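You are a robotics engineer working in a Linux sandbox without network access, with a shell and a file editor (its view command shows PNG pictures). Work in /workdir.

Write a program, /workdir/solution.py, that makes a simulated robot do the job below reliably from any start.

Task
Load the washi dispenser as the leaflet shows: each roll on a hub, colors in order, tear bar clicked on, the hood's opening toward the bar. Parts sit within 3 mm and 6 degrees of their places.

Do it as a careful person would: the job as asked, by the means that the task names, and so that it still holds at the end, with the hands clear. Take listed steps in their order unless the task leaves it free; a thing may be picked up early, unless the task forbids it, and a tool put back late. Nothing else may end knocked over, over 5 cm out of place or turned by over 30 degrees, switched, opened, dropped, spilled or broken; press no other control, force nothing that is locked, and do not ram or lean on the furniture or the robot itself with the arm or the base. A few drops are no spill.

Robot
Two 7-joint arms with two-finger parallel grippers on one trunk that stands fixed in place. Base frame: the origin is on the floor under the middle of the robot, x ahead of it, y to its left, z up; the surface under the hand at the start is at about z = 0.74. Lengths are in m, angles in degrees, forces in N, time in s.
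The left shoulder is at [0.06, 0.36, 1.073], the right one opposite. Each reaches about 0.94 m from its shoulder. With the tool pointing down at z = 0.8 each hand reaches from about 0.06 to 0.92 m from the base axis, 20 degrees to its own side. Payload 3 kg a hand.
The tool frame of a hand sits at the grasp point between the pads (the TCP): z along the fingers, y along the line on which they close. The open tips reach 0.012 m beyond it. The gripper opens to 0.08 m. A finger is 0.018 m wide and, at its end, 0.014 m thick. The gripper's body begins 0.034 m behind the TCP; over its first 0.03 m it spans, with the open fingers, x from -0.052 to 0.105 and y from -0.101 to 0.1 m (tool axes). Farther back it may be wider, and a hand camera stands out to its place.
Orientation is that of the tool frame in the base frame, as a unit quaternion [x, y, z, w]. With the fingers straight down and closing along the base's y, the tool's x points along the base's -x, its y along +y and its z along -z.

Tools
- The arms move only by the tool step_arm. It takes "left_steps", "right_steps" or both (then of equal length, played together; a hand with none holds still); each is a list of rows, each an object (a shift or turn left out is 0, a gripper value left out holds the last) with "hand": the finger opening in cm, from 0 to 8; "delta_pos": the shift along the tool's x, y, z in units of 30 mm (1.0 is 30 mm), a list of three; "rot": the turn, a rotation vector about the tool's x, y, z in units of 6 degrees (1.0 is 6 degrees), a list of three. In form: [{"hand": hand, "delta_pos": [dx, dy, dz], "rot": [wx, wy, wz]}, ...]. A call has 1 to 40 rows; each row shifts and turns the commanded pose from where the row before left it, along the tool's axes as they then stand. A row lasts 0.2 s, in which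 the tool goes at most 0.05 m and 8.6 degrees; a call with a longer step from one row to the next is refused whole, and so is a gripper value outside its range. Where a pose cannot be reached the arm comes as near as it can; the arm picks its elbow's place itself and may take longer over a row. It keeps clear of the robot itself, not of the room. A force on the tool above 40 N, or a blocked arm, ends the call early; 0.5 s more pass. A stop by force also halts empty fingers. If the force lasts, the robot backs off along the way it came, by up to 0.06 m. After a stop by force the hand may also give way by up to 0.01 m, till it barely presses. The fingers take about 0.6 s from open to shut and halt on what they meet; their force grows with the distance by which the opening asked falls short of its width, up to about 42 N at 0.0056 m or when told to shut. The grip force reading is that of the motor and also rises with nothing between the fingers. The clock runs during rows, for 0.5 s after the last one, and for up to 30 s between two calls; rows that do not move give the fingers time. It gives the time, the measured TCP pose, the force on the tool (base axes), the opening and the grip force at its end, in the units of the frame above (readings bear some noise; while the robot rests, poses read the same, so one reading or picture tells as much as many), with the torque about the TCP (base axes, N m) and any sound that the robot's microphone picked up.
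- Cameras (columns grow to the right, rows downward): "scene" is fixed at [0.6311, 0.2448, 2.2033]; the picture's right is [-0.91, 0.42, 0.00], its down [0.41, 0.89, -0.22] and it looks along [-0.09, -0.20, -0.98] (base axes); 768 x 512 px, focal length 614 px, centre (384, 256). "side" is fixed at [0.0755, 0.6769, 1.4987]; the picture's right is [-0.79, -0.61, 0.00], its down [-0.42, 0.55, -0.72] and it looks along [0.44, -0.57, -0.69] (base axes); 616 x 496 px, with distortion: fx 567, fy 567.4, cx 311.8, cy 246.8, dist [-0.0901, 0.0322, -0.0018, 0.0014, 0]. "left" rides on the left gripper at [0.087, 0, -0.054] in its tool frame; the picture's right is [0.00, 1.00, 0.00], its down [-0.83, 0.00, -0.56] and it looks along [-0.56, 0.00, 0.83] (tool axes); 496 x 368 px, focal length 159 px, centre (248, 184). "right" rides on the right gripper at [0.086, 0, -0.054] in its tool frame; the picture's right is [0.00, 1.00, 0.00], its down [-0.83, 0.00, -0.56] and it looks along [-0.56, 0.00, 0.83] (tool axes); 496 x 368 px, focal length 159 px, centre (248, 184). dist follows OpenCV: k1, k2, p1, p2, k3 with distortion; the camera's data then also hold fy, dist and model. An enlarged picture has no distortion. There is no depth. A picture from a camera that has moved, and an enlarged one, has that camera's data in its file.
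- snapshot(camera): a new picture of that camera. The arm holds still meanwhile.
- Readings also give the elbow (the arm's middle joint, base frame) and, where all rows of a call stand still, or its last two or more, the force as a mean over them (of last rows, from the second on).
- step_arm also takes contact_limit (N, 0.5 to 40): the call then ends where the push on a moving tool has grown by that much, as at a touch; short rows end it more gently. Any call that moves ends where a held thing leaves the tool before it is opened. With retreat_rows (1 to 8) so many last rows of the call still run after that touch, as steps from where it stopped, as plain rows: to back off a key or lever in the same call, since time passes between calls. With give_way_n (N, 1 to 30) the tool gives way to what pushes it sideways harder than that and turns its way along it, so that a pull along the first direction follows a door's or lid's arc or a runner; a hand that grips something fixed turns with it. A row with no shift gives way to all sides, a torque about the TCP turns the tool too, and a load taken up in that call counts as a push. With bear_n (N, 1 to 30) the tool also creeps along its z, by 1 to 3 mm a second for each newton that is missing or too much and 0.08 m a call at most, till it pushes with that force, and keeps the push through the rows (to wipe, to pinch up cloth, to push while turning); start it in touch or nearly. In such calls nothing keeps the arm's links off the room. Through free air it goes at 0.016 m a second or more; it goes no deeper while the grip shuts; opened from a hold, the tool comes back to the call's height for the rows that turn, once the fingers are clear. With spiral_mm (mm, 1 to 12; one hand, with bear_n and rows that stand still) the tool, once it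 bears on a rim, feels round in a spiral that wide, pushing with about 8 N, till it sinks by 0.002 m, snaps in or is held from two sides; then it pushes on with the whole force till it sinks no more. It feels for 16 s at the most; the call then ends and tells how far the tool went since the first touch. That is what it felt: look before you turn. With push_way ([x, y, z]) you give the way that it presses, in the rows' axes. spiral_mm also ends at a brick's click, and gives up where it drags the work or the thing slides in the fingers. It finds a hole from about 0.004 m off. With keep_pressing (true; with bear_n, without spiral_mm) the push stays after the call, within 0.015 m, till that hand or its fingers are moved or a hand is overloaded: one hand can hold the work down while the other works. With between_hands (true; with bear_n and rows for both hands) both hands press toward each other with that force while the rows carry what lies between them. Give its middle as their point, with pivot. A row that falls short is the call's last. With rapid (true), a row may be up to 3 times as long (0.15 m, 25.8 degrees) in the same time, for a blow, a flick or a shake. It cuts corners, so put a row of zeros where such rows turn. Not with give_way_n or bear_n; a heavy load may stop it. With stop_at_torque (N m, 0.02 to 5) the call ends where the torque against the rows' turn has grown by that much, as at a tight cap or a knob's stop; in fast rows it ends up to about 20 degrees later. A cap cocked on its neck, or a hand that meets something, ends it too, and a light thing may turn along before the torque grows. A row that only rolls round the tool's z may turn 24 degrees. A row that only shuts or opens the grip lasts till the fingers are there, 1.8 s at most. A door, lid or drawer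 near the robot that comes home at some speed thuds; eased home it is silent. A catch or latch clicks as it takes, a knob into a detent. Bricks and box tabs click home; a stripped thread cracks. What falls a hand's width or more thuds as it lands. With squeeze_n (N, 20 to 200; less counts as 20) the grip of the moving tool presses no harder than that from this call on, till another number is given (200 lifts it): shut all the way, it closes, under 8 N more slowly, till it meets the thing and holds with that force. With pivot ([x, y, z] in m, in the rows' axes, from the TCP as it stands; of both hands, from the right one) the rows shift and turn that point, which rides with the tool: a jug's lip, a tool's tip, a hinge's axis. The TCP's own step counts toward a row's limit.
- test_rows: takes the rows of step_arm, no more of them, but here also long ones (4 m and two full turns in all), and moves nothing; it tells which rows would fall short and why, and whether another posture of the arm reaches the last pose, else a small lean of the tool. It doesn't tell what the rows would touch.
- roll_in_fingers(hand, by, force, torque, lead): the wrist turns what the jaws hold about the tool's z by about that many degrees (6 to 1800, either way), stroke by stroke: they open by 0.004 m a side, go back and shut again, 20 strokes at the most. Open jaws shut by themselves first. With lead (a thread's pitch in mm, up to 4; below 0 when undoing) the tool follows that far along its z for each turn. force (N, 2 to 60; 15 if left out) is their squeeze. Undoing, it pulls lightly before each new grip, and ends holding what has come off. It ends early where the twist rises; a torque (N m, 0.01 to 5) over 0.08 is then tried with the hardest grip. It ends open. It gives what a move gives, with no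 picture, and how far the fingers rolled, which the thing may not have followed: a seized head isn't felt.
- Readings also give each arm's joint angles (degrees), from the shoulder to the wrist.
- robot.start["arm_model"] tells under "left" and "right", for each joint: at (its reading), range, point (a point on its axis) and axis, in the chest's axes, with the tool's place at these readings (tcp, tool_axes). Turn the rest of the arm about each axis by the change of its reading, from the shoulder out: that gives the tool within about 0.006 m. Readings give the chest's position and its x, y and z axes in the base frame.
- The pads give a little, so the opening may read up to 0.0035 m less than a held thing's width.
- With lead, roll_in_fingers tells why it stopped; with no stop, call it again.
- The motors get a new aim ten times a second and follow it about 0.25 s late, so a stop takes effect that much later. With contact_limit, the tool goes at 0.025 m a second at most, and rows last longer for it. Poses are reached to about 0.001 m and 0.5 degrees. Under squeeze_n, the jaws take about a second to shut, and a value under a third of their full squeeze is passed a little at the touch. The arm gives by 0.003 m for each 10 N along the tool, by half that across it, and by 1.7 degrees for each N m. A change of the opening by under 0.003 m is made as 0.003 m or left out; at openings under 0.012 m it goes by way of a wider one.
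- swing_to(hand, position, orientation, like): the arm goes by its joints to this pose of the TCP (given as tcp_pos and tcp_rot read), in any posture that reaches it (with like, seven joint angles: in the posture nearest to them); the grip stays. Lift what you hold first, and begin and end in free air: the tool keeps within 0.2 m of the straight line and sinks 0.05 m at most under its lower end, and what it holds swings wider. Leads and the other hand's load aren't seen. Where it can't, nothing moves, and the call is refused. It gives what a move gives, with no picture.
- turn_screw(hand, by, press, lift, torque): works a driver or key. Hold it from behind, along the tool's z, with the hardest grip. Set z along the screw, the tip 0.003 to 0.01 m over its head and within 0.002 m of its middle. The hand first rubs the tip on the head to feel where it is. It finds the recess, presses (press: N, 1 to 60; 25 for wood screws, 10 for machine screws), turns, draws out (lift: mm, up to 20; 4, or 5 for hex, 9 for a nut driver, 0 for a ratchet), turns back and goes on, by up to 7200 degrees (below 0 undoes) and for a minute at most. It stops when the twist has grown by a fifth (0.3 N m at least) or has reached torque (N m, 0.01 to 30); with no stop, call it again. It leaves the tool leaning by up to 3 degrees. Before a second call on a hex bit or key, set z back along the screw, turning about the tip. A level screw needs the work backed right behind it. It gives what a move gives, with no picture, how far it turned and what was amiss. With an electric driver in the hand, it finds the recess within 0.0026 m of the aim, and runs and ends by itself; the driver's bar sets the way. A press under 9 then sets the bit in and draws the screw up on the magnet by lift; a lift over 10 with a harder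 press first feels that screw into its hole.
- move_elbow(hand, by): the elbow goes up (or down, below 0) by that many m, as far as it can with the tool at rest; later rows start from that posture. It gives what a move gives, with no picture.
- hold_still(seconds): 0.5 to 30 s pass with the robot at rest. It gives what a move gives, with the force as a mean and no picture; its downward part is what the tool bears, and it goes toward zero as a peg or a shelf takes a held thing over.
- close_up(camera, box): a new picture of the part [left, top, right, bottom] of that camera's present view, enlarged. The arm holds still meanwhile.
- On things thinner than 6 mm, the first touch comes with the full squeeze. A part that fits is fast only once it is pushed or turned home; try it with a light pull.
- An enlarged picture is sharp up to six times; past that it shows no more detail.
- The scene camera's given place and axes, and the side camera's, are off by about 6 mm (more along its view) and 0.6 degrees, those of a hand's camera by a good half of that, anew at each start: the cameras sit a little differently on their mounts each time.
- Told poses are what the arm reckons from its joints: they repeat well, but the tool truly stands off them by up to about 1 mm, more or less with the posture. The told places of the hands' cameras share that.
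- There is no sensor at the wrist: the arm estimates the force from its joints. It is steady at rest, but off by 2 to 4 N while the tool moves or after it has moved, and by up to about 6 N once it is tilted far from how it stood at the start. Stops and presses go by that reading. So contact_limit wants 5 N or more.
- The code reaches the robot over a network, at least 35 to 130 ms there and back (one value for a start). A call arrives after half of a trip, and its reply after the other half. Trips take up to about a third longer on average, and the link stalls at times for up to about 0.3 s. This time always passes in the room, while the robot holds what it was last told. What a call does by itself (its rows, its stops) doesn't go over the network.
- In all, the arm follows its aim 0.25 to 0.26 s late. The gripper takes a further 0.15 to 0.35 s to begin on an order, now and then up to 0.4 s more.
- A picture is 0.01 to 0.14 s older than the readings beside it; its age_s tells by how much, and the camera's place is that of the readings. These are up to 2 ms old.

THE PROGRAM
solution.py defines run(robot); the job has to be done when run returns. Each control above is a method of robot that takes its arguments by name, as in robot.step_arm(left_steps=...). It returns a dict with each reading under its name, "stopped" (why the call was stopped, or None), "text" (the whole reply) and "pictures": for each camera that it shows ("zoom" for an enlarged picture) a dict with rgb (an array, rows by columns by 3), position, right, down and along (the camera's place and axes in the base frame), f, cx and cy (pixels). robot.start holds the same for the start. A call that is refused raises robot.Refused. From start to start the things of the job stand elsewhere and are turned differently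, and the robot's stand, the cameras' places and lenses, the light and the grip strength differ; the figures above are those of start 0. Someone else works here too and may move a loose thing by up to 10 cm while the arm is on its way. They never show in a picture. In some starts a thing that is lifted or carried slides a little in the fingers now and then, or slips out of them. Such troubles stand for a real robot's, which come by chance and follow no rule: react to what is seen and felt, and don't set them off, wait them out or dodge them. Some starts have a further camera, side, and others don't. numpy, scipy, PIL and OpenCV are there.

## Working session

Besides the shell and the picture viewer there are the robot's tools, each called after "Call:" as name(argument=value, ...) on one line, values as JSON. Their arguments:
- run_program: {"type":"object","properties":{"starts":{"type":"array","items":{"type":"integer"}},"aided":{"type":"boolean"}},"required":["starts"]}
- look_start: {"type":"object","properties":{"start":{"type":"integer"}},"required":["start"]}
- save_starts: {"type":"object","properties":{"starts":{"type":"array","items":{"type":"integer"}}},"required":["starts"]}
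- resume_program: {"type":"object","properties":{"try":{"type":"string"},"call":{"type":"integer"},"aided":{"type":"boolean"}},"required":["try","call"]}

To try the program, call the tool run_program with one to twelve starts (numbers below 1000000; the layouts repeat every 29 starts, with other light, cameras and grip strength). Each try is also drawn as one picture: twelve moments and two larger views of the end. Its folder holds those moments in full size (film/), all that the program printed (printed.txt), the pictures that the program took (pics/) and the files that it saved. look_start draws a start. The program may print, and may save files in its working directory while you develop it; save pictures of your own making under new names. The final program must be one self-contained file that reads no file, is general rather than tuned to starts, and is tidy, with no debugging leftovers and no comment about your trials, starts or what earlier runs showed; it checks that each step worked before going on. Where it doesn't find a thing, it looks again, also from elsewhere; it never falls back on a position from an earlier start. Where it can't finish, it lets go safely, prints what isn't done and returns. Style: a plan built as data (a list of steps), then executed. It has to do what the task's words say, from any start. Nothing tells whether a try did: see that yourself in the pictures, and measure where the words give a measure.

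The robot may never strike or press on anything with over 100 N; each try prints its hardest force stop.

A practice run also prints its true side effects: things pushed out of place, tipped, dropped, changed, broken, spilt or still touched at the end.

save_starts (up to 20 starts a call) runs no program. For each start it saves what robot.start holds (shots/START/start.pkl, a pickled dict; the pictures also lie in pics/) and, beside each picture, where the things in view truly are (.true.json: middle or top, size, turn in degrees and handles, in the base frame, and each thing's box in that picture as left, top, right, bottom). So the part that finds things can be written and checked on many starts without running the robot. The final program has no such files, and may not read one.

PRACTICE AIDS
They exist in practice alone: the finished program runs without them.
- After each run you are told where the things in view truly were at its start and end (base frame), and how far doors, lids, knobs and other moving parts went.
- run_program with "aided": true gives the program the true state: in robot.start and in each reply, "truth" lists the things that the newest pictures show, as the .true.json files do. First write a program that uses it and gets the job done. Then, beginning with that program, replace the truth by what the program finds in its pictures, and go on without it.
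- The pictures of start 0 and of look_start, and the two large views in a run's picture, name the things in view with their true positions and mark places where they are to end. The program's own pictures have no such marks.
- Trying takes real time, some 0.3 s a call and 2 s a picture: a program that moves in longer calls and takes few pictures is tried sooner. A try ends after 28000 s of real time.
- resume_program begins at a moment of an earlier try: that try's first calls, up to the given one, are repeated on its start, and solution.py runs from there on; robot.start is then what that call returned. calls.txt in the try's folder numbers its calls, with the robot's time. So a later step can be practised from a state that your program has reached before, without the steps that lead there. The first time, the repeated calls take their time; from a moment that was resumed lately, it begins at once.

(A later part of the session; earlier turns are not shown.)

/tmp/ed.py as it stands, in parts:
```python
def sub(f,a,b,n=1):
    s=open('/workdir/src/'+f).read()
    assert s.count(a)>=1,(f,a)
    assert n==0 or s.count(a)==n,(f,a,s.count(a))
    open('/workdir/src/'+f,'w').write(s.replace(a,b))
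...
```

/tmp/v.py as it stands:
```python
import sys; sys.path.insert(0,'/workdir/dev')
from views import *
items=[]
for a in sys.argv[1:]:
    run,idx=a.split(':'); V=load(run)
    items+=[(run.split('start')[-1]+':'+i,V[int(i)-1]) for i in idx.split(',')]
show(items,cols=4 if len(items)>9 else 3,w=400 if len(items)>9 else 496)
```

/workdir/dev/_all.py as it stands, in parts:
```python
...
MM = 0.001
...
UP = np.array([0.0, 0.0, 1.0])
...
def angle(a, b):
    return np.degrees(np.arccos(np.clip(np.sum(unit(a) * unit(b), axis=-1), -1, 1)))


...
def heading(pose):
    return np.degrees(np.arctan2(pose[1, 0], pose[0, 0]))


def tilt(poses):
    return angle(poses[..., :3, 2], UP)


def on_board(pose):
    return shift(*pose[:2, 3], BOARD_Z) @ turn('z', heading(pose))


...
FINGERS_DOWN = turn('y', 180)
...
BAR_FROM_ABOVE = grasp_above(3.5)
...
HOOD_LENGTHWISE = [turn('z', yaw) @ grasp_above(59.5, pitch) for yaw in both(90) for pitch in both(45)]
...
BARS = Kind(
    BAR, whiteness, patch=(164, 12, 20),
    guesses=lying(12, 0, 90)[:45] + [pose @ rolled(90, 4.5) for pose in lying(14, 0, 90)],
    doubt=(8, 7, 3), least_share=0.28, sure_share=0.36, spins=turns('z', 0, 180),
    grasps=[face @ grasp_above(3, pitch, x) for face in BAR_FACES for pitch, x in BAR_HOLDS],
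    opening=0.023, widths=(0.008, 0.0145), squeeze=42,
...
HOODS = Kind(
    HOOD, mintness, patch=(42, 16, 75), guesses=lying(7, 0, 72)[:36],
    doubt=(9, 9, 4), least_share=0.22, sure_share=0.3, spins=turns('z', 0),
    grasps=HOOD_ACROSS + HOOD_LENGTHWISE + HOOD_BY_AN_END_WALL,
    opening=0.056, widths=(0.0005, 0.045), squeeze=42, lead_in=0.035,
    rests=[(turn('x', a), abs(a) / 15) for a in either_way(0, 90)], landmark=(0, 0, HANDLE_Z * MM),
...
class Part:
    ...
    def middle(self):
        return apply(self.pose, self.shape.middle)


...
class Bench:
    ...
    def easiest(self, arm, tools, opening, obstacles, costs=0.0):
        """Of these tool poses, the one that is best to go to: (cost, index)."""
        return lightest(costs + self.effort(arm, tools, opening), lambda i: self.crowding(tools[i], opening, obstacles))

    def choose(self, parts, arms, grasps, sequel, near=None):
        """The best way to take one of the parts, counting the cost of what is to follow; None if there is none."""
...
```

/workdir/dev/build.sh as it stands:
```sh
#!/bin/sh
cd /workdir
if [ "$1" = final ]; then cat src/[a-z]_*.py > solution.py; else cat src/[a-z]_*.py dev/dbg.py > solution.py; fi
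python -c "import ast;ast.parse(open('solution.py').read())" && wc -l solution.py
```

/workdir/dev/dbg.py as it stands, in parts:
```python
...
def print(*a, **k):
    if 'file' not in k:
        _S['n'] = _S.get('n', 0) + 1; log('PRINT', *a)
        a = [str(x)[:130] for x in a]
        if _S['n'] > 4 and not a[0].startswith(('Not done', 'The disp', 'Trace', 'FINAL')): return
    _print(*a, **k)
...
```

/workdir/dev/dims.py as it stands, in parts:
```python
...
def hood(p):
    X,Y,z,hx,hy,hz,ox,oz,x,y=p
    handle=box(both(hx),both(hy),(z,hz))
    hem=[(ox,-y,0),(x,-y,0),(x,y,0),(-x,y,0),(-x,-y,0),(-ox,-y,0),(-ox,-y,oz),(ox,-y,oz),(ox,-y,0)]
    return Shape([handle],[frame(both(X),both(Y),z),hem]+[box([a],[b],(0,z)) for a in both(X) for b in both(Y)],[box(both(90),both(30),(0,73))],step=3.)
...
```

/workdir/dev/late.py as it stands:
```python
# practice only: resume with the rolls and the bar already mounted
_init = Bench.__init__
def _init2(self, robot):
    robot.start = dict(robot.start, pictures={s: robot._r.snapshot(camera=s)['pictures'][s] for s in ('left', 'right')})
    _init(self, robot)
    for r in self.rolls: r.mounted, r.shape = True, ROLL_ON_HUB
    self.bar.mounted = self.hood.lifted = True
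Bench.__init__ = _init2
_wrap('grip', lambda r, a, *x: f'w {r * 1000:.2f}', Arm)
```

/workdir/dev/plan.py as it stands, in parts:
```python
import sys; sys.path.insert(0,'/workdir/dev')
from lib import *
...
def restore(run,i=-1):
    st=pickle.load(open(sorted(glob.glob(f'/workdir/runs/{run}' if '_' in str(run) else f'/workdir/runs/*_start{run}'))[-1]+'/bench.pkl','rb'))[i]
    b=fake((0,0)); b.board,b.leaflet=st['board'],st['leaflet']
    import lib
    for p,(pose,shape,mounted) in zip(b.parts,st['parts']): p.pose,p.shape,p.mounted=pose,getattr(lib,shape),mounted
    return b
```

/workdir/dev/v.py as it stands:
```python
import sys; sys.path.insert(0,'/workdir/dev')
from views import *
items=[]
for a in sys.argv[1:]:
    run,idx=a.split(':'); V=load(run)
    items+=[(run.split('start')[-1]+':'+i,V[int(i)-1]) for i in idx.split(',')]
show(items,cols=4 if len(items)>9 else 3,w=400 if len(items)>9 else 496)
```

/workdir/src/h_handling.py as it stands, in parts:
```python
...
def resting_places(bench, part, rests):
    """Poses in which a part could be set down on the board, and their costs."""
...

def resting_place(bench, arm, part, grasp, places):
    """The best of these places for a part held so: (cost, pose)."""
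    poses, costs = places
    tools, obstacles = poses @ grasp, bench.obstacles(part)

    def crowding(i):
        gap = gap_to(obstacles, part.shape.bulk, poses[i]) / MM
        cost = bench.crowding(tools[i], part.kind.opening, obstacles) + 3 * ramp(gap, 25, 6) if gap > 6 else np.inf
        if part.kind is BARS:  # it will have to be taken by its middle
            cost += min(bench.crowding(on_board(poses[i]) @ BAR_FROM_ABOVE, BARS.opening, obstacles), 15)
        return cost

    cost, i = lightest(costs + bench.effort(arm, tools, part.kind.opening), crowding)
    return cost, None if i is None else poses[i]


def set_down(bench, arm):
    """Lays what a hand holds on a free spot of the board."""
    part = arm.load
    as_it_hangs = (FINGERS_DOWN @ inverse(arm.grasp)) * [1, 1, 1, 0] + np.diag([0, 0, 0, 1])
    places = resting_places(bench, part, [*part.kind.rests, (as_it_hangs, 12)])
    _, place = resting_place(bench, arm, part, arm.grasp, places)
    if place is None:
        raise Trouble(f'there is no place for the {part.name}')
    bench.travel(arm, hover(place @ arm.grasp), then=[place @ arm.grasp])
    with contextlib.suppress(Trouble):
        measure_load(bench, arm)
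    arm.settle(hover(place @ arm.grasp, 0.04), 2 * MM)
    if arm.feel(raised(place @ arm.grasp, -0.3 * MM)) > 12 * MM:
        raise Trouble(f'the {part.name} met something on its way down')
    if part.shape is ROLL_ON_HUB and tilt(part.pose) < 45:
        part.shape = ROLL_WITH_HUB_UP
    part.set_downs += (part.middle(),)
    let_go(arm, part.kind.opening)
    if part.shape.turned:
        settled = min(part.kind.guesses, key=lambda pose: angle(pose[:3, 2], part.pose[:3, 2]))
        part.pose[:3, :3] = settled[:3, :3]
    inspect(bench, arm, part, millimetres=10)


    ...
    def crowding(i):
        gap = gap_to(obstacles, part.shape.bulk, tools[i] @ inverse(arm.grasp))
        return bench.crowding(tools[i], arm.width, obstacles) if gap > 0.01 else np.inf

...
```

```bash
cd /workdir; grep -v -E "unwind|test_rows|^        " runs/034_start124/log.txt | cut -c1-230 | sed -n 1,140p
```

```text
  746 c6   v4    find_board BOARD:0.38 BOARD:0.38 BOARD:0.34 BOARD:0.34 (0.602,-0.098) [10s]
  754 c8   v4      travel r (0.552,-0.600,1.050) yaw0 lean0 J(-58,1,32,120,-1,59,-25)
  756 c10  v4     travel l (0.590,-0.069,1.000) yaw-0 lean12 J(31,23,11,101,-16,48,50)
  756 c11  v5     find_leaflet left 0.40
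  756 c12  v6     printed_hues (2,29,57,127,-99)
  762 c14  v6      travel l (0.551,0.601,1.049) yaw-0 lean0 J(-7,1,-19,121,0,58,-26)
  765 c16  v6     travel r (0.589,-0.158,0.998) yaw0 lean12 J(-40,7,62,129,-18,38,34)
  765 c17  v7     find_leaflet right 0.47
  765 c18  v8     printed_hues (3,30,57,126,-98)
  765 c18  v8    read_leaflet LEAFLET:0.47 (3,30,57,126,-98)
  769 c20  v8     travel r (0.601,-0.299,1.030) yaw-0 lean8 J(-48,10,56,116,-8,66,12)
  772 c22  v8     travel l (0.601,0.101,1.031) yaw0 lean8 J(23,15,2,103,3,69,23)
  772 c25  v11   survey 
  777 c27  v11     travel r (0.551,-0.600,1.050) yaw-0 lean0 J(-66,2,41,120,-2,59,-25)
  782 c30  v11    travel l (0.497,-0.170,0.904) yaw26 lean0 J(47,35,4,94,-3,52,78)
  786 c33  v12    travel l (0.503,-0.148,0.903) yaw-49 lean0 J(34,34,17,97,-12,51,8)
  790 c36  v13    travel l (0.526,-0.145,0.902) yaw-124 lean0 J(23,39,30,93,-23,54,-64)
  794 c39  v14    travel l (0.534,-0.170,0.904) yaw161 lean0 J(17,47,41,85,-34,60,-133)
  794 c40  v15   calibrate_camera left BASE:0.44 BASE:0.39 BASE:0.36 BASE:0.31 (-1.3,-2.2,2.8,-1.2,-0.4,0.4) base BASE (0.514,-0.166,0.773) t0 y-169.5 err(0.5,-0.8,0.4) T0 Y-169.0
  801 c42  v15     travel l (0.550,0.600,1.049) yaw-0 lean0 J(-35,1,9,121,0,58,-26)
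  804 c44  v15    travel r (0.502,-0.149,0.903) yaw-52 lean0 J(-22,9,47,139,-11,36,85)
  808 c47  v16    travel r (0.496,-0.175,0.904) yaw23 lean0 J(-32,6,54,142,-9,34,6)
  812 c50  v17    travel r (0.517,-0.185,0.904) yaw98 lean0 J(-46,15,66,138,-23,38,-60)
  816 c53  v18    travel r (0.534,-0.169,0.903) yaw173 lean0 J(-50,29,72,132,-41,46,-122)
  816 c54  v19   calibrate_camera right BASE:0.46 BASE:0.33 BASE:0.51 BASE:0.44 (-0.2,-2.0,2.4,4.3,-5.1,-4.4) base BASE (0.514,-0.164,0.773) t0 y-169.5 err(0.2,0.7,0.4) T0 Y-169.0
  822 c56  v19    travel r (0.601,-0.298,1.030) yaw-0 lean8 J(-45,10,54,115,-8,67,13)
  826 c58  v19    travel l (0.603,0.102,1.028) yaw0 lean8 J(-8,19,36,103,-8,69,31)
  826 c63  v24   survey 
  826 c63  v24   > put_hood_on hood
  835 c65  v24      travel r (0.552,-0.600,1.049) yaw0 lean0 J(-60,2,35,120,-1,58,-26)
  839 c67  v24     travel l (0.553,0.037,0.890) yaw-80 lean0 J(-10,29,44,117,-29,45,-27)
  844 c70  v25     travel l (0.559,0.044,0.889) yaw86 lean24 J(-1,23,31,125,24,28,93)
  844 c71  v26    examine HOOD:0.45 hood HOOD (0.560,0.018,0.781) t148 y11.4 err(2.0,-1.1,-2.0) T148 Y-169.0 (-0.27,-0.98,0.03,0.10)
  844 c71  v26    choose none
  844 c71  v26    > ferry
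  844 c71  v26     choose hood right cost 8.5 (0.644,0.051,0.806) yaw101 lean13
  849 c73  v26      travel l (0.549,0.600,1.048) yaw0 lean0 J(-32,1,6,121,0,58,-26)
  854 c75  v26     travel r (0.645,0.043,0.862) yaw102 lean13 J(-5,53,46,91,-31,47,-54)
  854 c76  v27     inspect HOOD:0.46 hood HOOD (0.558,0.018,0.783) t147 y11.5 err(0.5,-1.3,0.2) T148 Y-169.0
  854 c76  v27     choose hood right cost 8.5 (0.643,0.051,0.809) yaw102 lean12
  859 c78  v27     feel short 0.8
  861 c80  v27     grip w 2.60
  862 c81  v27     > set_down right
  868 c83  v27      travel r (0.562,0.046,0.835) yaw-30 lean45 J(6,54,31,83,14,72,53)
  868 c84  v28      measure_load HOOD:0.24 w5.6 held(-17.7,89.1,-6.3) ax(43,-0,38) hood HOOD (0.589,0.132,0.829) t86 y-119.5 err(10.3,-6.6,41.6) T168 Y81.0
  869 c85  v28      STOP stopped in row 1 (right hand): the held thing left the tool; the commanded pose is now the measured one
  869 c85  v28      ! set_down the right arm did not get where it was sent (stopped in row 1 (right hand): the held thing left the tool; the commanded pose is now the measured one) HOOD:0.24
  869 c85  v28     ! ferry the right arm did not get where it was sent (stopped in row 1 (right hand): the held thing left the tool; the commanded pose is now the measured one) HOOD:0.24
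  869 c85  v28    ! put_hood_on the right arm did not get where it was sent (stopped in row 1 (right hand): the held thing left the tool; the commanded pose is now the measured one) HOOD:0.24
  869 c85  v28   PRINT put the hood on: the right arm did not get where it was sent (stopped in row 1 (right hand): the held thing left the tool; the commanded pose is now the measured one)
  869 c85  v28   > withdraw
  870 c86  v28    grip w 0.00
  871 c87  v28    grip w 5.90
  877 c90  v28    travel r (0.600,-0.301,1.029) yaw0 lean8 J(-16,7,23,116,-2,66,7)
  880 c92  v28    travel l (0.601,0.099,1.029) yaw0 lean8 J(-0,17,28,103,-5,69,29)
  880 c97  v33   survey 
  880 c97  v33   > put_hood_on hood
  889 c99  v33      travel r (0.548,-0.600,1.051) yaw-0 lean0 J(-31,0,5,121,0,58,-26)
  890 c101 v33     travel l (0.549,0.151,0.892) yaw-0 lean0 J(-5,15,28,131,-11,37,30)
  897 c104 v34     travel l (0.590,0.150,0.893) yaw179 lean0 J(-31,31,54,121,-35,46,-136)
  897 c105 v35    examine HOOD:0.59 hood HOOD (0.570,0.148,0.785) t180 y-90.2 err(0.3,-0.3,0.4) T180 Y90.0 (-0.68,-0.20,0.09,-0.43)
  897 c105 v35    choose none
  897 c105 v35    > ferry
  897 c105 v35     choose hood left cost 10.5 (0.570,0.059,0.816) yaw180 lean45
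  897 c105 v35     choose hood left cost 10.5 (0.570,0.059,0.816) yaw180 lean45
  901 c107 v35     travel l (0.595,0.058,0.859) yaw-180 lean45 J(-4,66,47,65,-17,102,-141)
  901 c108 v36      ! inspect the hood is not where it was HOOD:0.44
  901 c108 v36     ! ferry the hood is not where it was HOOD:0.44
  901 c108 v36    ! put_hood_on the hood is not where it was HOOD:0.44
  901 c108 v36   PRINT put the hood on: the hood is not where it was
  901 c108 v36   > withdraw
  903 c109 v36    grip w 62.00
  911 c112 v36    travel l (0.601,0.100,1.031) yaw-0 lean8 J(0,17,27,103,-4,70,28)
  914 c114 v36    travel r (0.601,-0.300,1.030) yaw-0 lean8 J(-13,6,20,116,-1,66,8)
  914 c119 v41   survey 
  914 c119 v41   > put_hood_on hood
  923 c121 v41      travel r (0.550,-0.599,1.049) yaw0 lean0 J(-28,1,2,121,0,58,-26)
  925 c123 v41     travel l (0.616,0.185,0.889) yaw-0 lean0 J(-3,22,21,120,-12,40,25)
  932 c126 v42     travel l (0.656,0.185,0.889) yaw179 lean0 J(-29,38,49,110,-37,50,-141)
  932 c127 v43    examine HOOD:0.52 hood HOOD (0.635,0.185,0.782) t148 y-90.1 err(0.4,-0.5,-0.6) T148 Y90.0 (-0.91,-0.30,0.43,0.20)
  932 c127 v43    choose none
  932 c127 v43    > ferry
  932 c127 v43     choose hood right cost 8.4 (0.651,0.096,0.809) yaw0 lean13
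  939 c129 v43      travel l (0.549,0.600,1.050) yaw0 lean0 J(-54,1,28,121,-0,58,-25)
  944 c131 v43     travel r (0.645,0.095,0.864) yaw-0 lean14 J(26,45,16,87,-30,42,58)
  944 c132 v44     inspect HOOD:0.38 hood HOOD (0.635,0.186,0.782) t147 y-90.4 err(-0.3,0.4,-0.7) T148 Y90.0
  944 c132 v44     choose hood right cost 8.5 (0.651,0.097,0.808) yaw-0 lean12
  951 c136 v44     feel short 0.7
  955 c140 v44     grip w 2.60
  956 c141 v44     > set_down right
  964 c143 v44      travel r (0.637,0.210,0.835) yaw180 lean45 J(29,61,30,73,-90,48,-77)
  964 c144 v45      measure_load HOOD:0.73 w2.6 held(-5.0,89.2,-3.7) ax(41,0,40) hood HOOD (0.667,0.120,0.835) t89 y90.0 err(1.7,-0.6,-0.5) T91 Y-90.0
  968 c147 v45      feel short 0.6
  970 c148 v45      grip w 55.40
  971 c150 v46      inspect HOOD:0.51 hood HOOD (0.667,0.120,0.779) t97 y90.4 err(0.6,0.1,0.4) T90 Y-90.0
  971 c150 v46   > put_hood_on hood
  978 c152 v46      travel r (0.546,-0.599,1.050) yaw-0 lean0 J(-34,0,8,121,0,58,-26)
  981 c154 v46     travel l (0.668,0.119,0.890) yaw0 lean12 J(-9,43,37,91,-22,66,34)
  988 c157 v47     travel l (0.687,0.121,0.889) yaw-180 lean1 J(-27,55,62,95,-53,64,-130)
  988 c158 v48    examine HOOD:0.45 hood HOOD (0.666,0.119,0.779) t91 y90.4 err(-0.2,-0.9,-0.1) T90 Y-90.0 (-0.71,-0.11,0.34,0.58)
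  988 c158 v48    choose none
  988 c158 v48    > ferry
  988 c158 v48     choose hood right cost 10.4 (0.635,0.208,0.779) yaw-180 lean44
  988 c158 v48     choose hood right cost 10.4 (0.635,0.208,0.779) yaw-180 lean44
  994 c160 v48      travel l (0.547,0.601,1.048) yaw0 lean1 J(-94,1,68,122,-1,58,-26)
 1008 c165 v48     travel r (0.610,0.208,0.823) yaw-179 lean44 J(30,58,27,78,-90,48,-73)
 1008 c166 v49     inspect HOOD:0.41 hood HOOD (0.666,0.120,0.778) t90 y91.0 err(0.4,-0.0,-1.3) T90 Y-90.0
 1008 c166 v49     choose hood right cost 10.5 (0.635,0.209,0.779) yaw-180 lean45
 1012 c168 v49     feel short 1.3
 1016 c172 v49     grip w 2.60
 1017 c173 v49     > set_down right
 1026 c178 v49      travel r (0.639,0.124,0.836) yaw165 lean45 J(25,52,27,86,-87,55,-64)
 1026 c179 v50      measure_load HOOD:0.74 w2.6 held(-4.6,89.1,-3.9) ax(40,-0,41) hood HOOD (0.645,0.031,0.835) t91 y75.1 err(1.0,-0.4,-2.1) T89 Y-105.0
 1030 c181 v50      feel short 0.2
 1031 c182 v50      grip w 56.10
 1032 c184 v51      inspect HOOD:0.69 hood HOOD (0.647,0.030,0.768) t90 y74.7 err(2.4,-0.2,-11.3) T90 Y-105.0
 1032 c184 v51   > put_hood_on hood
 1039 c186 v51      travel r (0.552,-0.600,1.055) yaw0 lean0 J(-30,1,4,120,-0,59,-26)
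 1043 c188 v51     travel l (0.627,0.034,0.877) yaw-15 lean0 J(-9,42,45,101,-38,52,37)
 1049 c191 v52     travel l (0.688,0.018,0.871) yaw165 lean12 J(-7,70,63,66,-53,85,-146)
 1049 c192 v53    examine HOOD:0.46 hood HOOD (0.646,0.030,0.778) t91 y74.6 err(0.7,-0.4,-0.6) T90 Y-105.0 (-0.97,-0.20,0.21,0.63)
 1049 c192 v53    choose none
 1049 c192 v53    > ferry
 1049 c192 v53     choose hood right cost 10.4 (0.640,0.124,0.779) yaw164 lean44
 1049 c192 v53     choose hood right cost 10.4 (0.640,0.124,0.779) yaw164 lean44
 1057 c194 v53      travel l (0.551,0.600,1.053) yaw0 lean0 J(-110,13,87,120,-15,61,-15)
 1066 c197 v53     travel r (0.618,0.130,0.823) yaw164 lean44 J(27,52,26,88,-86,54,-62)
 1066 c198 v54     inspect HOOD:0.43 hood HOOD (0.646,0.030,0.778) t91 y74.7 err(0.7,-0.1,-0.7) T90 Y-105.0
 1066 c198 v54     choose hood right cost 10.4 (0.640,0.124,0.779) yaw165 lean44
 1072 c202 v54     feel short 1.2
 1074 c204 v54     grip w 2.60
 1075 c205 v54     > set_down right
 1077 c207 v54      travel r (0.616,0.190,0.835) yaw-180 lean45 J(28,55,28,82,-91,47,-72)
 1077 c208 v55      measure_load HOOD:0.73 w2.6 held(-4.0,89.5,-3.3) ax(40,0,41) hood HOOD (0.647,0.100,0.835) t90 y89.9 err(0.5,0.5,-1.4) T89 Y-90.0
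 1081 c210 v55      feel short 0.8
 1083 c211 v55      grip w 56.40
 1084 c213 v56      inspect HOOD:0.60 hood HOOD (0.649,0.100,0.768) t90 y90.5 err(2.7,-0.0,-11.2) T90 Y-90.0
 1084 c213 v56   > put_hood_on hood
 1090 c215 v56      travel r (0.545,-0.599,1.054) yaw-0 lean0 J(-30,-0,4,121,-0,59,-26)
 1094 c217 v56     travel l (0.674,0.099,0.877) yaw0 lean24 J(10,49,16,72,-3,82,24)
```

```bash
cd /workdir; grep -v -E "unwind|test_rows|^        " runs/034_start124/log.txt | cut -c1-200 | grep -n -E "measure_load|feel|! set_down|PRINT|grip" | tail -42
```

```text
169: 1143 c249 v61     feel short 21.3
170: 1143 c249 v61     ! set_down the hood met something on its way down HOOD:0.83
172: 1143 c249 v61   PRINT empty the hands: the hood met something on its way down
174: 1144 c250 v61    grip w 2.60
178: 1148 c254 v62     measure_load HOOD:0.69 w2.6 held(-0.8,89.8,-19.4) ax(29,-0,49) hood HOOD (0.602,0.045,0.839) t150 y-30.2 err(-7.1,-9.8,22.3) T151 Y150.0
180: 1151 c256 v62     feel short 21.6
181: 1151 c256 v62     ! set_down the hood met something on its way down HOOD:0.69
183: 1151 c256 v62   PRINT empty the hands: the hood met something on its way down
185: 1152 c257 v62    grip w 2.60
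189: 1159 c261 v63     measure_load HOOD:0.63 w2.6 held(-0.6,89.5,-19.7) ax(29,-0,50) hood HOOD (0.565,0.050,0.838) t150 y119.8 err(11.2,5.8,22.0) T151 Y-60.0
191: 1163 c264 v63     feel short 22.7
192: 1163 c264 v63     ! set_down the hood met something on its way down HOOD:0.63
194: 1163 c264 v63   PRINT empty the hands: the hood met something on its way down
196: 1163 c265 v63    grip w 2.60
200: 1168 c269 v64     measure_load HOOD:0.78 w2.6 held(-0.8,89.7,-19.5) ax(29,-0,50) hood HOOD (0.604,0.027,0.839) t150 y45.5 err(8.0,-9.1,22.6) T150 Y-135.0
202: 1173 c273 v64     feel short 21.6
203: 1173 c273 v64     ! set_down the hood met something on its way down HOOD:0.78
205: 1173 c273 v64   PRINT empty the hands: the hood met something on its way down
207: 1174 c274 v64    grip w 2.60
211: 1181 c278 v65     measure_load HOOD:0.66 w2.6 held(-0.6,90.0,-19.3) ax(29,-0,49) hood HOOD (0.534,0.049,0.839) t149 y-119.8 err(-10.1,6.9,22.6) T150 Y60.0
213: 1186 c282 v65     feel short 22.3
214: 1186 c282 v65     ! set_down the hood met something on its way down HOOD:0.66
216: 1186 c282 v65   PRINT empty the hands: the hood met something on its way down
218: 1187 c283 v65    grip w 2.60
222: 1196 c287 v66     measure_load HOOD:0.78 w2.6 held(-0.7,89.9,-19.6) ax(29,-0,50) hood HOOD (0.625,0.129,0.839) t150 y119.4 err(10.9,6.1,22.8) T151 Y-61.0
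224: 1200 c290 v66     feel short 21.6
225: 1200 c290 v66     ! set_down the hood met something on its way down HOOD:0.78
227: 1200 c290 v66   PRINT empty the hands: the hood met something on its way down
229: 1201 c291 v66    grip w 2.60
233: 1209 c295 v67     measure_load HOOD:0.66 w2.6 held(-0.4,90.0,-19.8) ax(29,-0,49) hood HOOD (0.592,0.059,0.840) t150 y-89.7 err(-12.6,0.3,22.6) T151 Y90.0
235: 1214 c299 v67     feel short 22.2
236: 1214 c299 v67     ! set_down the hood met something on its way down HOOD:0.66
238: 1214 c299 v67   PRINT empty the hands: the hood met something on its way down
240: 1215 c300 v67    grip w 2.60
244: 1218 c304 v68     measure_load HOOD:0.74 w2.6 held(-0.0,90.1,-19.1) ax(29,-1,50) hood HOOD (0.593,0.150,0.837) t150 y-119.4 err(-10.2,6.7,22.3) T150 Y61.0
246: 1222 c306 v68     feel short 21.5
247: 1222 c306 v68     ! set_down the hood met something on its way down HOOD:0.74
249: 1222 c306 v68   PRINT empty the hands: the hood met something on its way down
251: 1223 c307 v68    grip w 2.60
253: 1228 c309 v68   feel short 64.2
254: 1229 c310 v68   grip w 55.40
256: 1235 c313 v68   PRINT Not done: find the parts; put the hood on
```

```bash
cd /workdir; grep -v -E "unwind|test_rows|^        " runs/034_start124/log.txt | cut -c1-200 | sed -n 141,170p; python dev/v.py 034_start124:58,59,60,61
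```

```text
 1101 c220 v57     travel l (0.691,0.101,0.872) yaw-179 lean12 J(-11,54,45,81,-32,71,-142)
 1101 c221 v58    examine HOOD:0.47 hood HOOD (0.647,0.099,0.779) t91 y90.4 err(0.7,-0.8,-0.3) T90 Y-90.0 (-0.85,-0.16,-0.44,0.55)
 1101 c221 v58    choose none
 1101 c221 v58    > ferry
 1101 c221 v58     choose hood right cost 10.4 (0.616,0.188,0.779) yaw-180 lean44
 1101 c221 v58     choose hood right cost 10.4 (0.616,0.188,0.779) yaw-180 lean44
 1108 c223 v58      travel l (0.550,0.600,1.049) yaw-0 lean0 J(-52,1,26,121,-1,59,-26)
 1115 c225 v58     travel r (0.594,0.188,0.824) yaw-180 lean44 J(29,54,27,86,-92,47,-69)
 1115 c226 v59     inspect HOOD:0.44 hood HOOD (0.647,0.099,0.779) t90 y90.5 err(0.8,-0.6,-0.2) T90 Y-90.0
 1115 c226 v59     choose hood right cost 10.5 (0.616,0.188,0.778) yaw-179 lean45
 1120 c230 v59     feel short 0.4
 1124 c234 v59     grip w 2.60
 1125 c235 v59     > set_down right
 1127 c237 v59      travel r (0.596,0.189,0.836) yaw180 lean45 J(29,53,27,86,-92,47,-69)
 1127 c238 v60      measure_load HOOD:0.74 w2.6 held(-0.8,89.4,-19.6) ax(29,-0,50) hood HOOD (0.617,0.100,0.839) t105 y90.2 err(-7.1,-0.4,24.3) T105 Y-90.0
 1130 c240 v60       STOP stopped in row 7 (right hand): the force on the tool changed by as much as was asked; the commanded pose now lies on the row's line, as far along as t
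 1130 c240 v60      feel short 22.0
 1130 c240 v60      ! set_down the hood met something on its way down HOOD:0.74
 1130 c240 v60     ! ferry the hood met something on its way down HOOD:0.74
 1130 c240 v60    ! put_hood_on the hood met something on its way down HOOD:0.74
 1130 c240 v60   PRINT put the hood on: the hood met something on its way down
 1130 c240 v60   > withdraw
 1131 c241 v60    grip w 2.60
 1133 c242 v60   > empty_hands
 1133 c242 v60    > set_down right
 1139 c244 v60     travel r (0.595,-0.037,0.850) yaw30 lean0 J(0,36,32,110,-27,43,18)
 1139 c245 v61     measure_load HOOD:0.83 w2.6 held(-0.5,89.6,-19.2) ax(29,-0,49) hood HOOD (0.534,0.031,0.838) t150 y-60.0 err(-10.8,-5.8,22.9) T151 Y120.0
 1143 c249 v61      STOP stopped in row 7 (right hand): the force on the tool changed by as much as was asked; the commanded pose now lies on the row's line, as far along as t
 1143 c249 v61     feel short 21.3
 1143 c249 v61     ! set_down the hood met something on its way down HOOD:0.83
```

View /tmp/s.png

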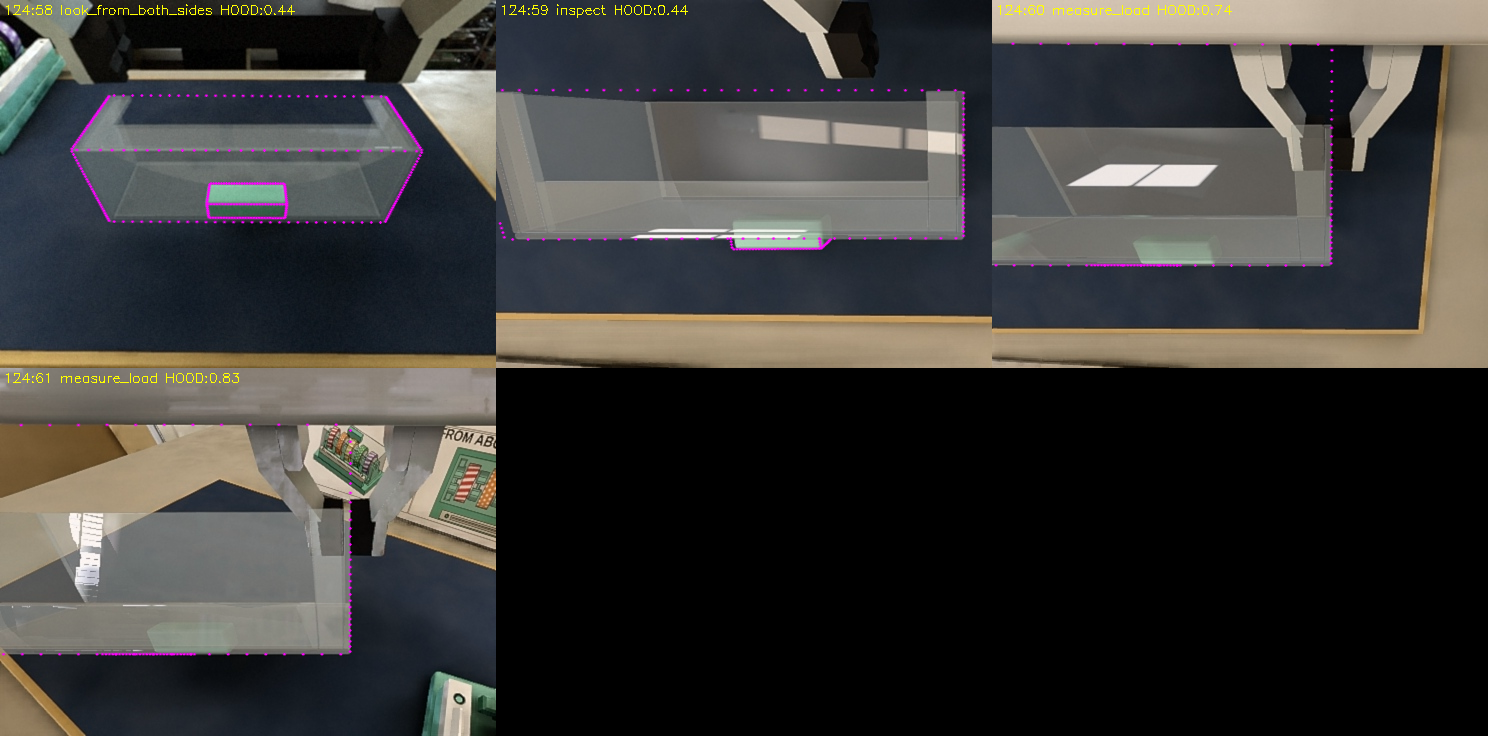

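```bash
cd /workdir; cat > /tmp/e.py <<'E'
import sys; sys.path.insert(0,'/workdir/dev')
from ed import *
sub('h_handling.py','''def resting_place(bench, arm, part, grasp, places):''','''def cost_of_taking_again(bench, part, pose, obstacles):
    """Once laid down so, the tear bar has to be taken by its middle, and a hood on its side by its handle."""
    if part.kind is BARS:
        return min(bench.crowding(on_board(pose) @ BAR_FROM_ABOVE, BARS.opening, obstacles), 15)
    if part.kind is HOODS and tilt(pose) > 45:
        return min(bench.easiest(arm, pose @ HOOD_LENGTHWISE, HOODS.opening, obstacles)[0] for arm in bench.arms)
    return 0


def resting_place(bench, arm, part, grasp, places):''')
sub('h_handling.py','''        if part.kind is BARS:  # it will have to be taken by its middle
            cost += min(bench.crowding(on_board(poses[i]) @ BAR_FROM_ABOVE, BARS.opening, obstacles), 15)
        return cost
''','''        return cost + cost_of_taking_again(bench, part, poses[i], obstacles) if cost < np.inf else cost
''')
sub('h_handling.py','''-0.3 * MM)) > 12 * MM:''','''-0.3 * MM)) > max(12 * MM, part.shape.radius / 3):''')
E
python /tmp/e.py; dev/build.sh; cat dev/lib.py | head -20
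cat > /tmp/t.py <<'E'
import sys,time; sys.path.insert(0,'/workdir/dev')
from plan import *
import lib
def tool(p): return f"{np.round(p[:3,3],3)} yaw{heading(p@FINGERS_DOWN):.0f} lean{angle(p[:3,2],-UP):.0f}"
def step(b):
    h=b.hood; places=resting_places(b,h,HOODS.rests)
    seq=lambda arm,g: resting_place(b,arm,h,g,places)[0]
    t=time.time(); c=b.choose([h],b.arms,HOODS.grasps,seq)
    if c is None: print('none'); return False
    gi=[i for i,g in enumerate(HOODS.grasps) if g is c.grasp][0]
    cost,p=resting_place(b,c.arm,h,c.grasp,places)
    print(f'{time.time()-t:.0f}s cost {c.cost:.1f}',c.arm.side,'grasp',gi,tool(h.pose@c.grasp),'->',tool(p@c.grasp),'tilt',round(tilt(p)),'head',round(heading(p)))
    h.pose=p; return tilt(p)>45
for i in (0,4,8,12):
    b=restore('034_start124',i); print(i,np.round(b.hood.middle(),3),round(tilt(b.hood.pose)))
    for _ in range(3):
        if not step(b): break
E
python /tmp/t.py
```

```text
2145 solution.py
import sys,time; sys.path.insert(0,'/workdir/dev')
import glob
_src=''.join(open(f).read() for f in sorted(glob.glob('/workdir/src/[a-z]_*.py')))
open('/workdir/dev/_all.py','w').write(_src)
from _all import *
import data
np.set_printoptions(precision=4,suppress=True,linewidth=200)
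def mkview(l,corr=np.eye(4)):
    return View(data.pic(l),corr,[(finger_solids(int(round(l['opening']*1000))),l['tool']),(PALM,l['tool'])])
def overlay(view,items,scale=1.0):
    im=cv2.resize(np.uint8(view.rgb),None,fx=scale,fy=scale,interpolation=cv2.INTER_CUBIC)
    for shape,pose in items:
        idx=shape.outline(apply(inverse(pose),view.eye)); idx=idx[view.sees(apply(pose,shape.points[idx]))]
        for u in view.project(apply(pose,shape.points[idx])):
            cv2.circle(im,(int((u[0]*scale-.5)*16),int((u[1]*scale-.5)*16)),12,(255,0,255),-1,cv2.LINE_AA,4)
    return im
STARTS=(2,3,4,7,9,12,15,17,19,21,22,23,24,27)
0 [0.56  0.018 0.781] 148
2s cost 10.7 right grasp 17 [0.644 0.051 0.806] yaw101 lean13 -> [0.523 0.042 0.779] yaw-75 lean45 tilt 90 head -165
2s cost 4.5 left grasp 10 [0.592 0.131 0.784] yaw105 lean45 -> [0.612 0.044 0.823] yaw-105 lean45 tilt 0 head -15
4 [0.57  0.148 0.785] 180
4s cost 12.8 left grasp 16 [0.57  0.059 0.816] yaw180 lean45 -> [0.67  0.021 0.779] yaw-120 lean45 tilt 90 head -30
3s cost 4.5 left grasp 12 [0.627 0.124 0.784] yaw60 lean45 -> [0.589 0.104 0.823] yaw-75 lean45 tilt 0 head -165
8 [0.635 0.186 0.782] 147
3s cost 10.7 right grasp 17 [0.651 0.097 0.808] yaw-0 lean12 -> [0.523 0.043 0.779] yaw-75 lean45 tilt 90 head -165
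2s cost 4.5 left grasp 10 [0.591 0.132 0.784] yaw105 lean45 -> [0.611 0.044 0.823] yaw-105 lean45 tilt 0 head -15
12 [0.666 0.12  0.778] 90
4s cost 12.7 right grasp 17 [0.635 0.209 0.779] yaw-180 lean45 -> [0.523 0.043 0.779] yaw-75 lean45 tilt 90 head -165
2s cost 4.5 left grasp 10 [0.591 0.132 0.784] yaw105 lean45 -> [0.611 0.044 0.823] yaw-105 lean45 tilt 0 head -15
```

```bash
cd /workdir; dev/build.sh; cat dev/late.py >> solution.py
```

```text
2145 solution.py
```

Call:
resume_program(try="032_start124", call=562, aided=true)

```text
start 124: the program ran to its end; ended at 1040 s after 194 calls; force stops 0; side effects: none; picture: runs/035_start124/film.png
truly, at the start (base frame, m): dispenser base middle [0.515, -0.168, 0.773], turned -170.0 degrees; tape hub middle [0.765, -0.278, 0.754], turned 3.0 degrees; wide washi roll middle [0.611, 0.058, 0.757], turned -117.0 degrees; tape hub middle [0.542, -0.479, 0.763], turned -163.0 degrees; wide washi roll middle [0.469, -0.017, 0.757], turned -54.0 degrees; tape hub middle [0.517, -0.371, 0.763], turned 135.0 degrees; wide washi roll middle [0.455, 0.127, 0.757], turned 12.0 degrees; tape hub middle [0.453, -0.339, 0.763], turned 99.0 degrees; wide washi roll middle [0.725, -0.024, 0.757], turned -175.0 degrees; tape hub middle [0.621, -0.472, 0.763], turned 82.0 degrees; wide washi roll middle [0.438, 0.261, 0.754], turned -88.0 degrees; dispenser hood middle [0.567, 0.303, 0.782], turned -174.0 degrees; tear bar middle [0.678, -0.384, 0.763], turned 81.0 degrees; dispenser board middle [0.6, -0.1, 0.749], turned -90.0 degrees; burnisher middle [0.485, -0.79, 0.752], turned -86.0 degrees
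truly, at the end (base frame, m): dispenser base middle [0.514, -0.165, 0.773], turned -169.0 degrees; tape hub middle [0.451, -0.185, 0.789], turned -80.0 degrees; wide washi roll middle [0.579, -0.161, 0.788], turned -80.0 degrees; tape hub middle [0.483, -0.179, 0.789], turned 100.0 degrees; wide washi roll middle [0.547, -0.167, 0.788], turned -79.0 degrees; tape hub middle [0.547, -0.167, 0.789], turned 101.0 degrees; wide washi roll middle [0.515, -0.173, 0.788], turned 101.0 degrees; tape hub middle [0.515, -0.173, 0.789], turned 101.0 degrees; wide washi roll middle [0.483, -0.179, 0.788], turned -80.0 degrees; tape hub middle [0.579, -0.161, 0.789], turned -79.0 degrees; wide washi roll middle [0.451, -0.185, 0.788], turned 100.0 degrees; dispenser hood middle [0.516, -0.173, 0.797], turned -170.0 degrees; tear bar middle [0.508, -0.128, 0.781], turned -169.0 degrees; burnisher middle [0.485, -0.79, 0.752], turned -86.0 degrees; caddy middle [0.635, -0.83, 0.757], turned -90.0 degrees
put the hood on: the hood is not where it was
The dispenser is loaded.
```

```bash
cd /workdir; grep -v -E "unwind|test_rows|^        |travel" runs/035_start124/log.txt | cut -c1-200 | sed -n 10,140p
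```

```text
  825 c62  v24   survey 
  825 c62  v24   > put_hood_on hood
  846 c71  v26    examine HOOD:0.47 hood HOOD (0.560,0.018,0.781) t148 y11.5 err(2.0,-1.1,-2.2) T148 Y-169.0 (-0.28,-0.96,0.05,0.10)
  846 c71  v26    choose none
  846 c71  v26    > ferry
  846 c71  v26     choose hood right cost 10.7 (0.644,0.051,0.807) yaw102 lean13
  846 c71  v26     choose hood right cost 10.7 (0.644,0.051,0.807) yaw102 lean13
  860 c76  v27     inspect HOOD:0.46 hood HOOD (0.558,0.018,0.784) t146 y11.4 err(0.2,-1.4,0.7) T148 Y-169.0
  860 c76  v27     choose hood right cost 10.8 (0.642,0.052,0.809) yaw101 lean11
  866 c79  v27     feel short 1.1
  870 c82  v27     grip w 2.60
  871 c83  v27     > set_down right
  878 c86  v28      measure_load HOOD:0.77 w2.6 held(-3.7,89.4,-2.7) ax(39,-0,42) hood HOOD (0.622,0.156,0.832) t92 y-164.6 err(-0.2,0.9,-1.6) T91 Y15.0
  883 c90  v28      feel short 0.5
  885 c91  v28      grip w 55.40
  886 c93  v29      inspect HOOD:0.69 hood HOOD (0.622,0.155,0.778) t90 y-165.0 err(-0.2,1.8,-1.0) T90 Y15.0
  886 c93  v29   > put_hood_on hood
  901 c101 v31    examine HOOD:0.40 hood HOOD (0.622,0.153,0.779) t90 y-165.0 err(0.4,0.2,-0.3) T90 Y15.0 (-0.13,-0.67,0.74,-0.29)
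  901 c101 v31    choose none
  901 c101 v31    > ferry
  901 c101 v31     choose hood left cost 4.5 (0.612,0.190,0.783) yaw105 lean45
  906 c104 v32      ! inspect the hood is not where it was HOOD:0.27
  906 c104 v32     ! ferry the hood is not where it was HOOD:0.27
  906 c104 v32    ! put_hood_on the hood is not where it was HOOD:0.27
  906 c104 v32   PRINT put the hood on: the hood is not where it was
  906 c104 v32   > withdraw
  908 c105 v32    grip w 62.00
  917 c119 v41   survey 
  917 c119 v41   > put_hood_on hood
  938 c127 v43    examine HOOD:0.41 hood HOOD (0.577,0.217,0.778) t91 y-166.2 err(-0.5,-1.0,-0.7) T90 Y14.0 (-0.13,-0.68,0.74,0.51)
  938 c127 v43    choose none
  938 c127 v43    > ferry
  938 c127 v43     choose hood left cost 5.3 (0.568,0.254,0.782) yaw-77 lean46
  950 c130 v44     inspect HOOD:0.35 hood HOOD (0.577,0.217,0.779) t90 y-165.6 err(-0.6,-0.6,-0.3) T90 Y14.0
  950 c130 v44     choose hood left cost 5.3 (0.568,0.254,0.783) yaw-76 lean45
  957 c134 v44     feel short 0.6
  961 c138 v44     grip w 43.60
  962 c139 v44     > set_down left
  966 c142 v45      measure_load HOOD:0.39 w43.6 held(-49.7,-0.1,56.2) ax(41,-0,-40) hood HOOD (0.592,0.100,0.840) t1 y-150.0 err(-0.2,0.1,0.4) T0 Y30.0
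  970 c144 v45      feel short 0.9
  971 c145 v45      grip w 55.40
  972 c147 v46      inspect HOOD:0.76 hood HOOD (0.591,0.099,0.786) t0 y-150.0 err(0.2,0.2,1.0) T0 Y30.0
  972 c147 v46   > put_hood_on hood
  981 c153 v48    examine HOOD:0.49 hood HOOD (0.592,0.098,0.785) t0 y30.0 err(0.7,-0.9,0.5) T0 Y30.0 (0.02,0.00,-0.38,-0.01)
  981 c153 v48    choose hood left cost 0.0 (0.592,0.098,0.821) yaw30 lean0
  985 c156 v49    inspect HOOD:0.42 hood HOOD (0.592,0.098,0.785) t0 y29.8 err(0.6,-0.5,0.2) T0 Y30.0
  985 c156 v49    choose hood left cost 0.0 (0.592,0.098,0.820) yaw30 lean0
  991 c160 v49    feel short 0.3
  995 c164 v49    grip w 11.60
  996 c165 v49    vantage (0,100,0)
 1003 c168 v50    track BASE:0.40 base BASE (0.514,-0.165,0.773) t0 y-169.6 err(0.3,-0.2,0.4) T0 Y-169.0
 1005 c171 v51    measure_load HOOD:0.39 w11.6 held(-0.1,-0.0,71.0) ax(0,0,-57) hood HOOD (0.515,-0.173,0.877) t0 y-169.8 err(0.3,-1.1,-0.3) T0 Y-170.0
 1008 c175 v52    measure_load HOOD:0.45 w11.6 held(-0.7,-0.1,71.1) ax(1,-0,-57) hood HOOD (0.516,-0.173,0.856) t0 y-169.3 err(0.6,-0.2,0.4) T0 Y-169.0
 1014 c179 v52    feel short 0.4
 1016 c180 v52    feel short 0.9
 1017 c181 v52    grip w 56.10
 1035 c190 v54     track BASE:0.28 base BASE (0.514,-0.164,0.773) t0 y-169.4 err(0.3,0.6,0.4) T0 Y-169.0
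 1035 c190 v54    confirm_mounted True BASE:0.28 HOOD:0.49 dispenser hood (-0.4,0.0,0.0) T0 dY-1
 1040 c192 v54   PRINT The dispenser is loaded.
 1040 c192 v54   END cpu 55
```

Call:
resume_program(try="029_start87", call=787, aided=true)

```text
start 87: the program ran to its end; ended at 1371 s after 213 calls; force stops 0; side effects: none; picture: runs/036_start87/film.png
truly, at the start (base frame, m): dispenser base middle [0.509, 0.015, 0.773], turned 153.0 degrees; tape hub middle [0.518, 0.221, 0.763], turned 37.0 degrees; wide washi roll middle [0.453, 0.153, 0.757], turned 3.0 degrees; tape hub middle [0.429, -0.326, 0.763], turned -22.0 degrees; wide washi roll middle [0.443, 0.322, 0.757], turned -46.0 degrees; tape hub middle [0.655, -0.189, 0.763], turned 115.0 degrees; wide washi roll middle [0.664, 0.243, 0.757], turned 114.0 degrees; tape hub middle [0.55, -0.106, 0.763], turned -123.0 degrees; wide washi roll middle [0.421, 0.399, 0.757], turned 2.0 degrees; tape hub middle [0.487, -0.342, 0.754], turned 74.0 degrees; wide washi roll middle [0.487, 0.433, 0.756], turned 12.0 degrees; dispenser hood middle [0.704, 0.358, 0.783], turned 16.0 degrees; tear bar middle [0.609, -0.287, 0.755], turned 174.0 degrees; dispenser board middle [0.553, 0.049, 0.749], turned -89.0 degrees; dispenser leaflet middle [0.864, 0.051, 0.873], turned -87.0 degrees
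truly, at the end (base frame, m): dispenser base middle [0.509, 0.014, 0.773], turned 152.0 degrees; tape hub middle [0.535, -0.008, 0.789], turned 62.0 degrees; wide washi roll middle [0.563, -0.023, 0.788], turned 62.0 degrees; tape hub middle [0.477, 0.023, 0.789], turned -118.0 degrees; wide washi roll middle [0.534, -0.008, 0.788], turned 62.0 degrees; tape hub middle [0.563, -0.023, 0.789], turned 62.0 degrees; wide washi roll middle [0.505, 0.008, 0.788], turned -118.0 degrees; tape hub middle [0.505, 0.007, 0.789], turned -118.0 degrees; wide washi roll middle [0.476, 0.023, 0.788], turned -118.0 degrees; tape hub middle [0.447, 0.037, 0.789], turned -118.0 degrees; wide washi roll middle [0.447, 0.038, 0.788], turned 62.0 degrees; dispenser hood middle [0.505, 0.007, 0.797], turned 152.0 degrees; tear bar middle [0.527, 0.047, 0.781], turned -28.0 degrees; caddy middle [0.585, -0.68, 0.757], turned -90.0 degrees; burnisher middle [0.435, -0.64, 0.752], turned -86.0 degrees
The dispenser is loaded.
```

Call:
resume_program(try="029_start93", call=628, aided=true)

```text
start 93: the program ran to its end; ended at 1571 s after 514 calls; force stops 0; side effects: none; picture: runs/037_start93/film.png
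truly, at the start (base frame, m): dispenser base middle [0.615, 0.025, 0.773], turned -79.0 degrees; tape hub middle [0.674, -0.193, 0.763], turned -172.0 degrees; wide washi roll middle [0.456, -0.11, 0.757], turned 20.0 degrees; tape hub middle [0.52, -0.393, 0.763], turned 13.0 degrees; wide washi roll middle [0.456, 0.196, 0.757], turned -46.0 degrees; tape hub middle [0.482, -0.291, 0.763], turned -29.0 degrees; wide washi roll middle [0.465, 0.014, 0.757], turned -51.0 degrees; tape hub middle [0.598, -0.183, 0.763], turned -27.0 degrees; wide washi roll middle [0.579, 0.349, 0.757], turned -24.0 degrees; tape hub middle [0.462, -0.238, 0.763], turned 165.0 degrees; wide washi roll middle [0.499, 0.332, 0.757], turned -131.0 degrees; dispenser hood middle [0.668, 0.232, 0.785], turned -89.0 degrees; tear bar middle [0.643, -0.322, 0.762], turned -122.0 degrees; dispenser board middle [0.581, -0.014, 0.749], turned -89.0 degrees; dispenser leaflet middle [0.899, -0.121, 0.873], turned -91.0 degrees; burnisher middle [0.485, -0.69, 0.752], turned -86.0 degrees
truly, at the end (base frame, m): dispenser base middle [0.615, 0.025, 0.773], turned -79.0 degrees; tape hub middle [0.617, 0.058, 0.789], turned 11.0 degrees; wide washi roll middle [0.611, 0.089, 0.788], turned 11.0 degrees; tape hub middle [0.622, 0.026, 0.789], turned 11.0 degrees; wide washi roll middle [0.617, 0.058, 0.788], turned 11.0 degrees; tape hub middle [0.63, -0.006, 0.789], turned 11.0 degrees; wide washi roll middle [0.623, 0.025, 0.788], turned -169.0 degrees; tape hub middle [0.611, 0.09, 0.789], turned -169.0 degrees; wide washi roll middle [0.63, -0.006, 0.788], turned 11.0 degrees; tape hub middle [0.635, -0.038, 0.789], turned -169.0 degrees; wide washi roll middle [0.635, -0.039, 0.788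], turned 11.0 degrees; dispenser hood middle [0.77, 0.11, 0.777], turned -106.0 degrees; tear bar middle [0.579, 0.018, 0.781], turned -79.0 degrees; burnisher middle [0.485, -0.69, 0.752], turned -86.0 degrees; caddy middle [0.635, -0.73, 0.757], turned -90.0 degrees
put the hood on: the hood is not where it was
put the hood on: the hood is not where it was
put the hood on: the hood is not where it was
put the hood on: the hood is not where it was
Not done: put the hood on
```

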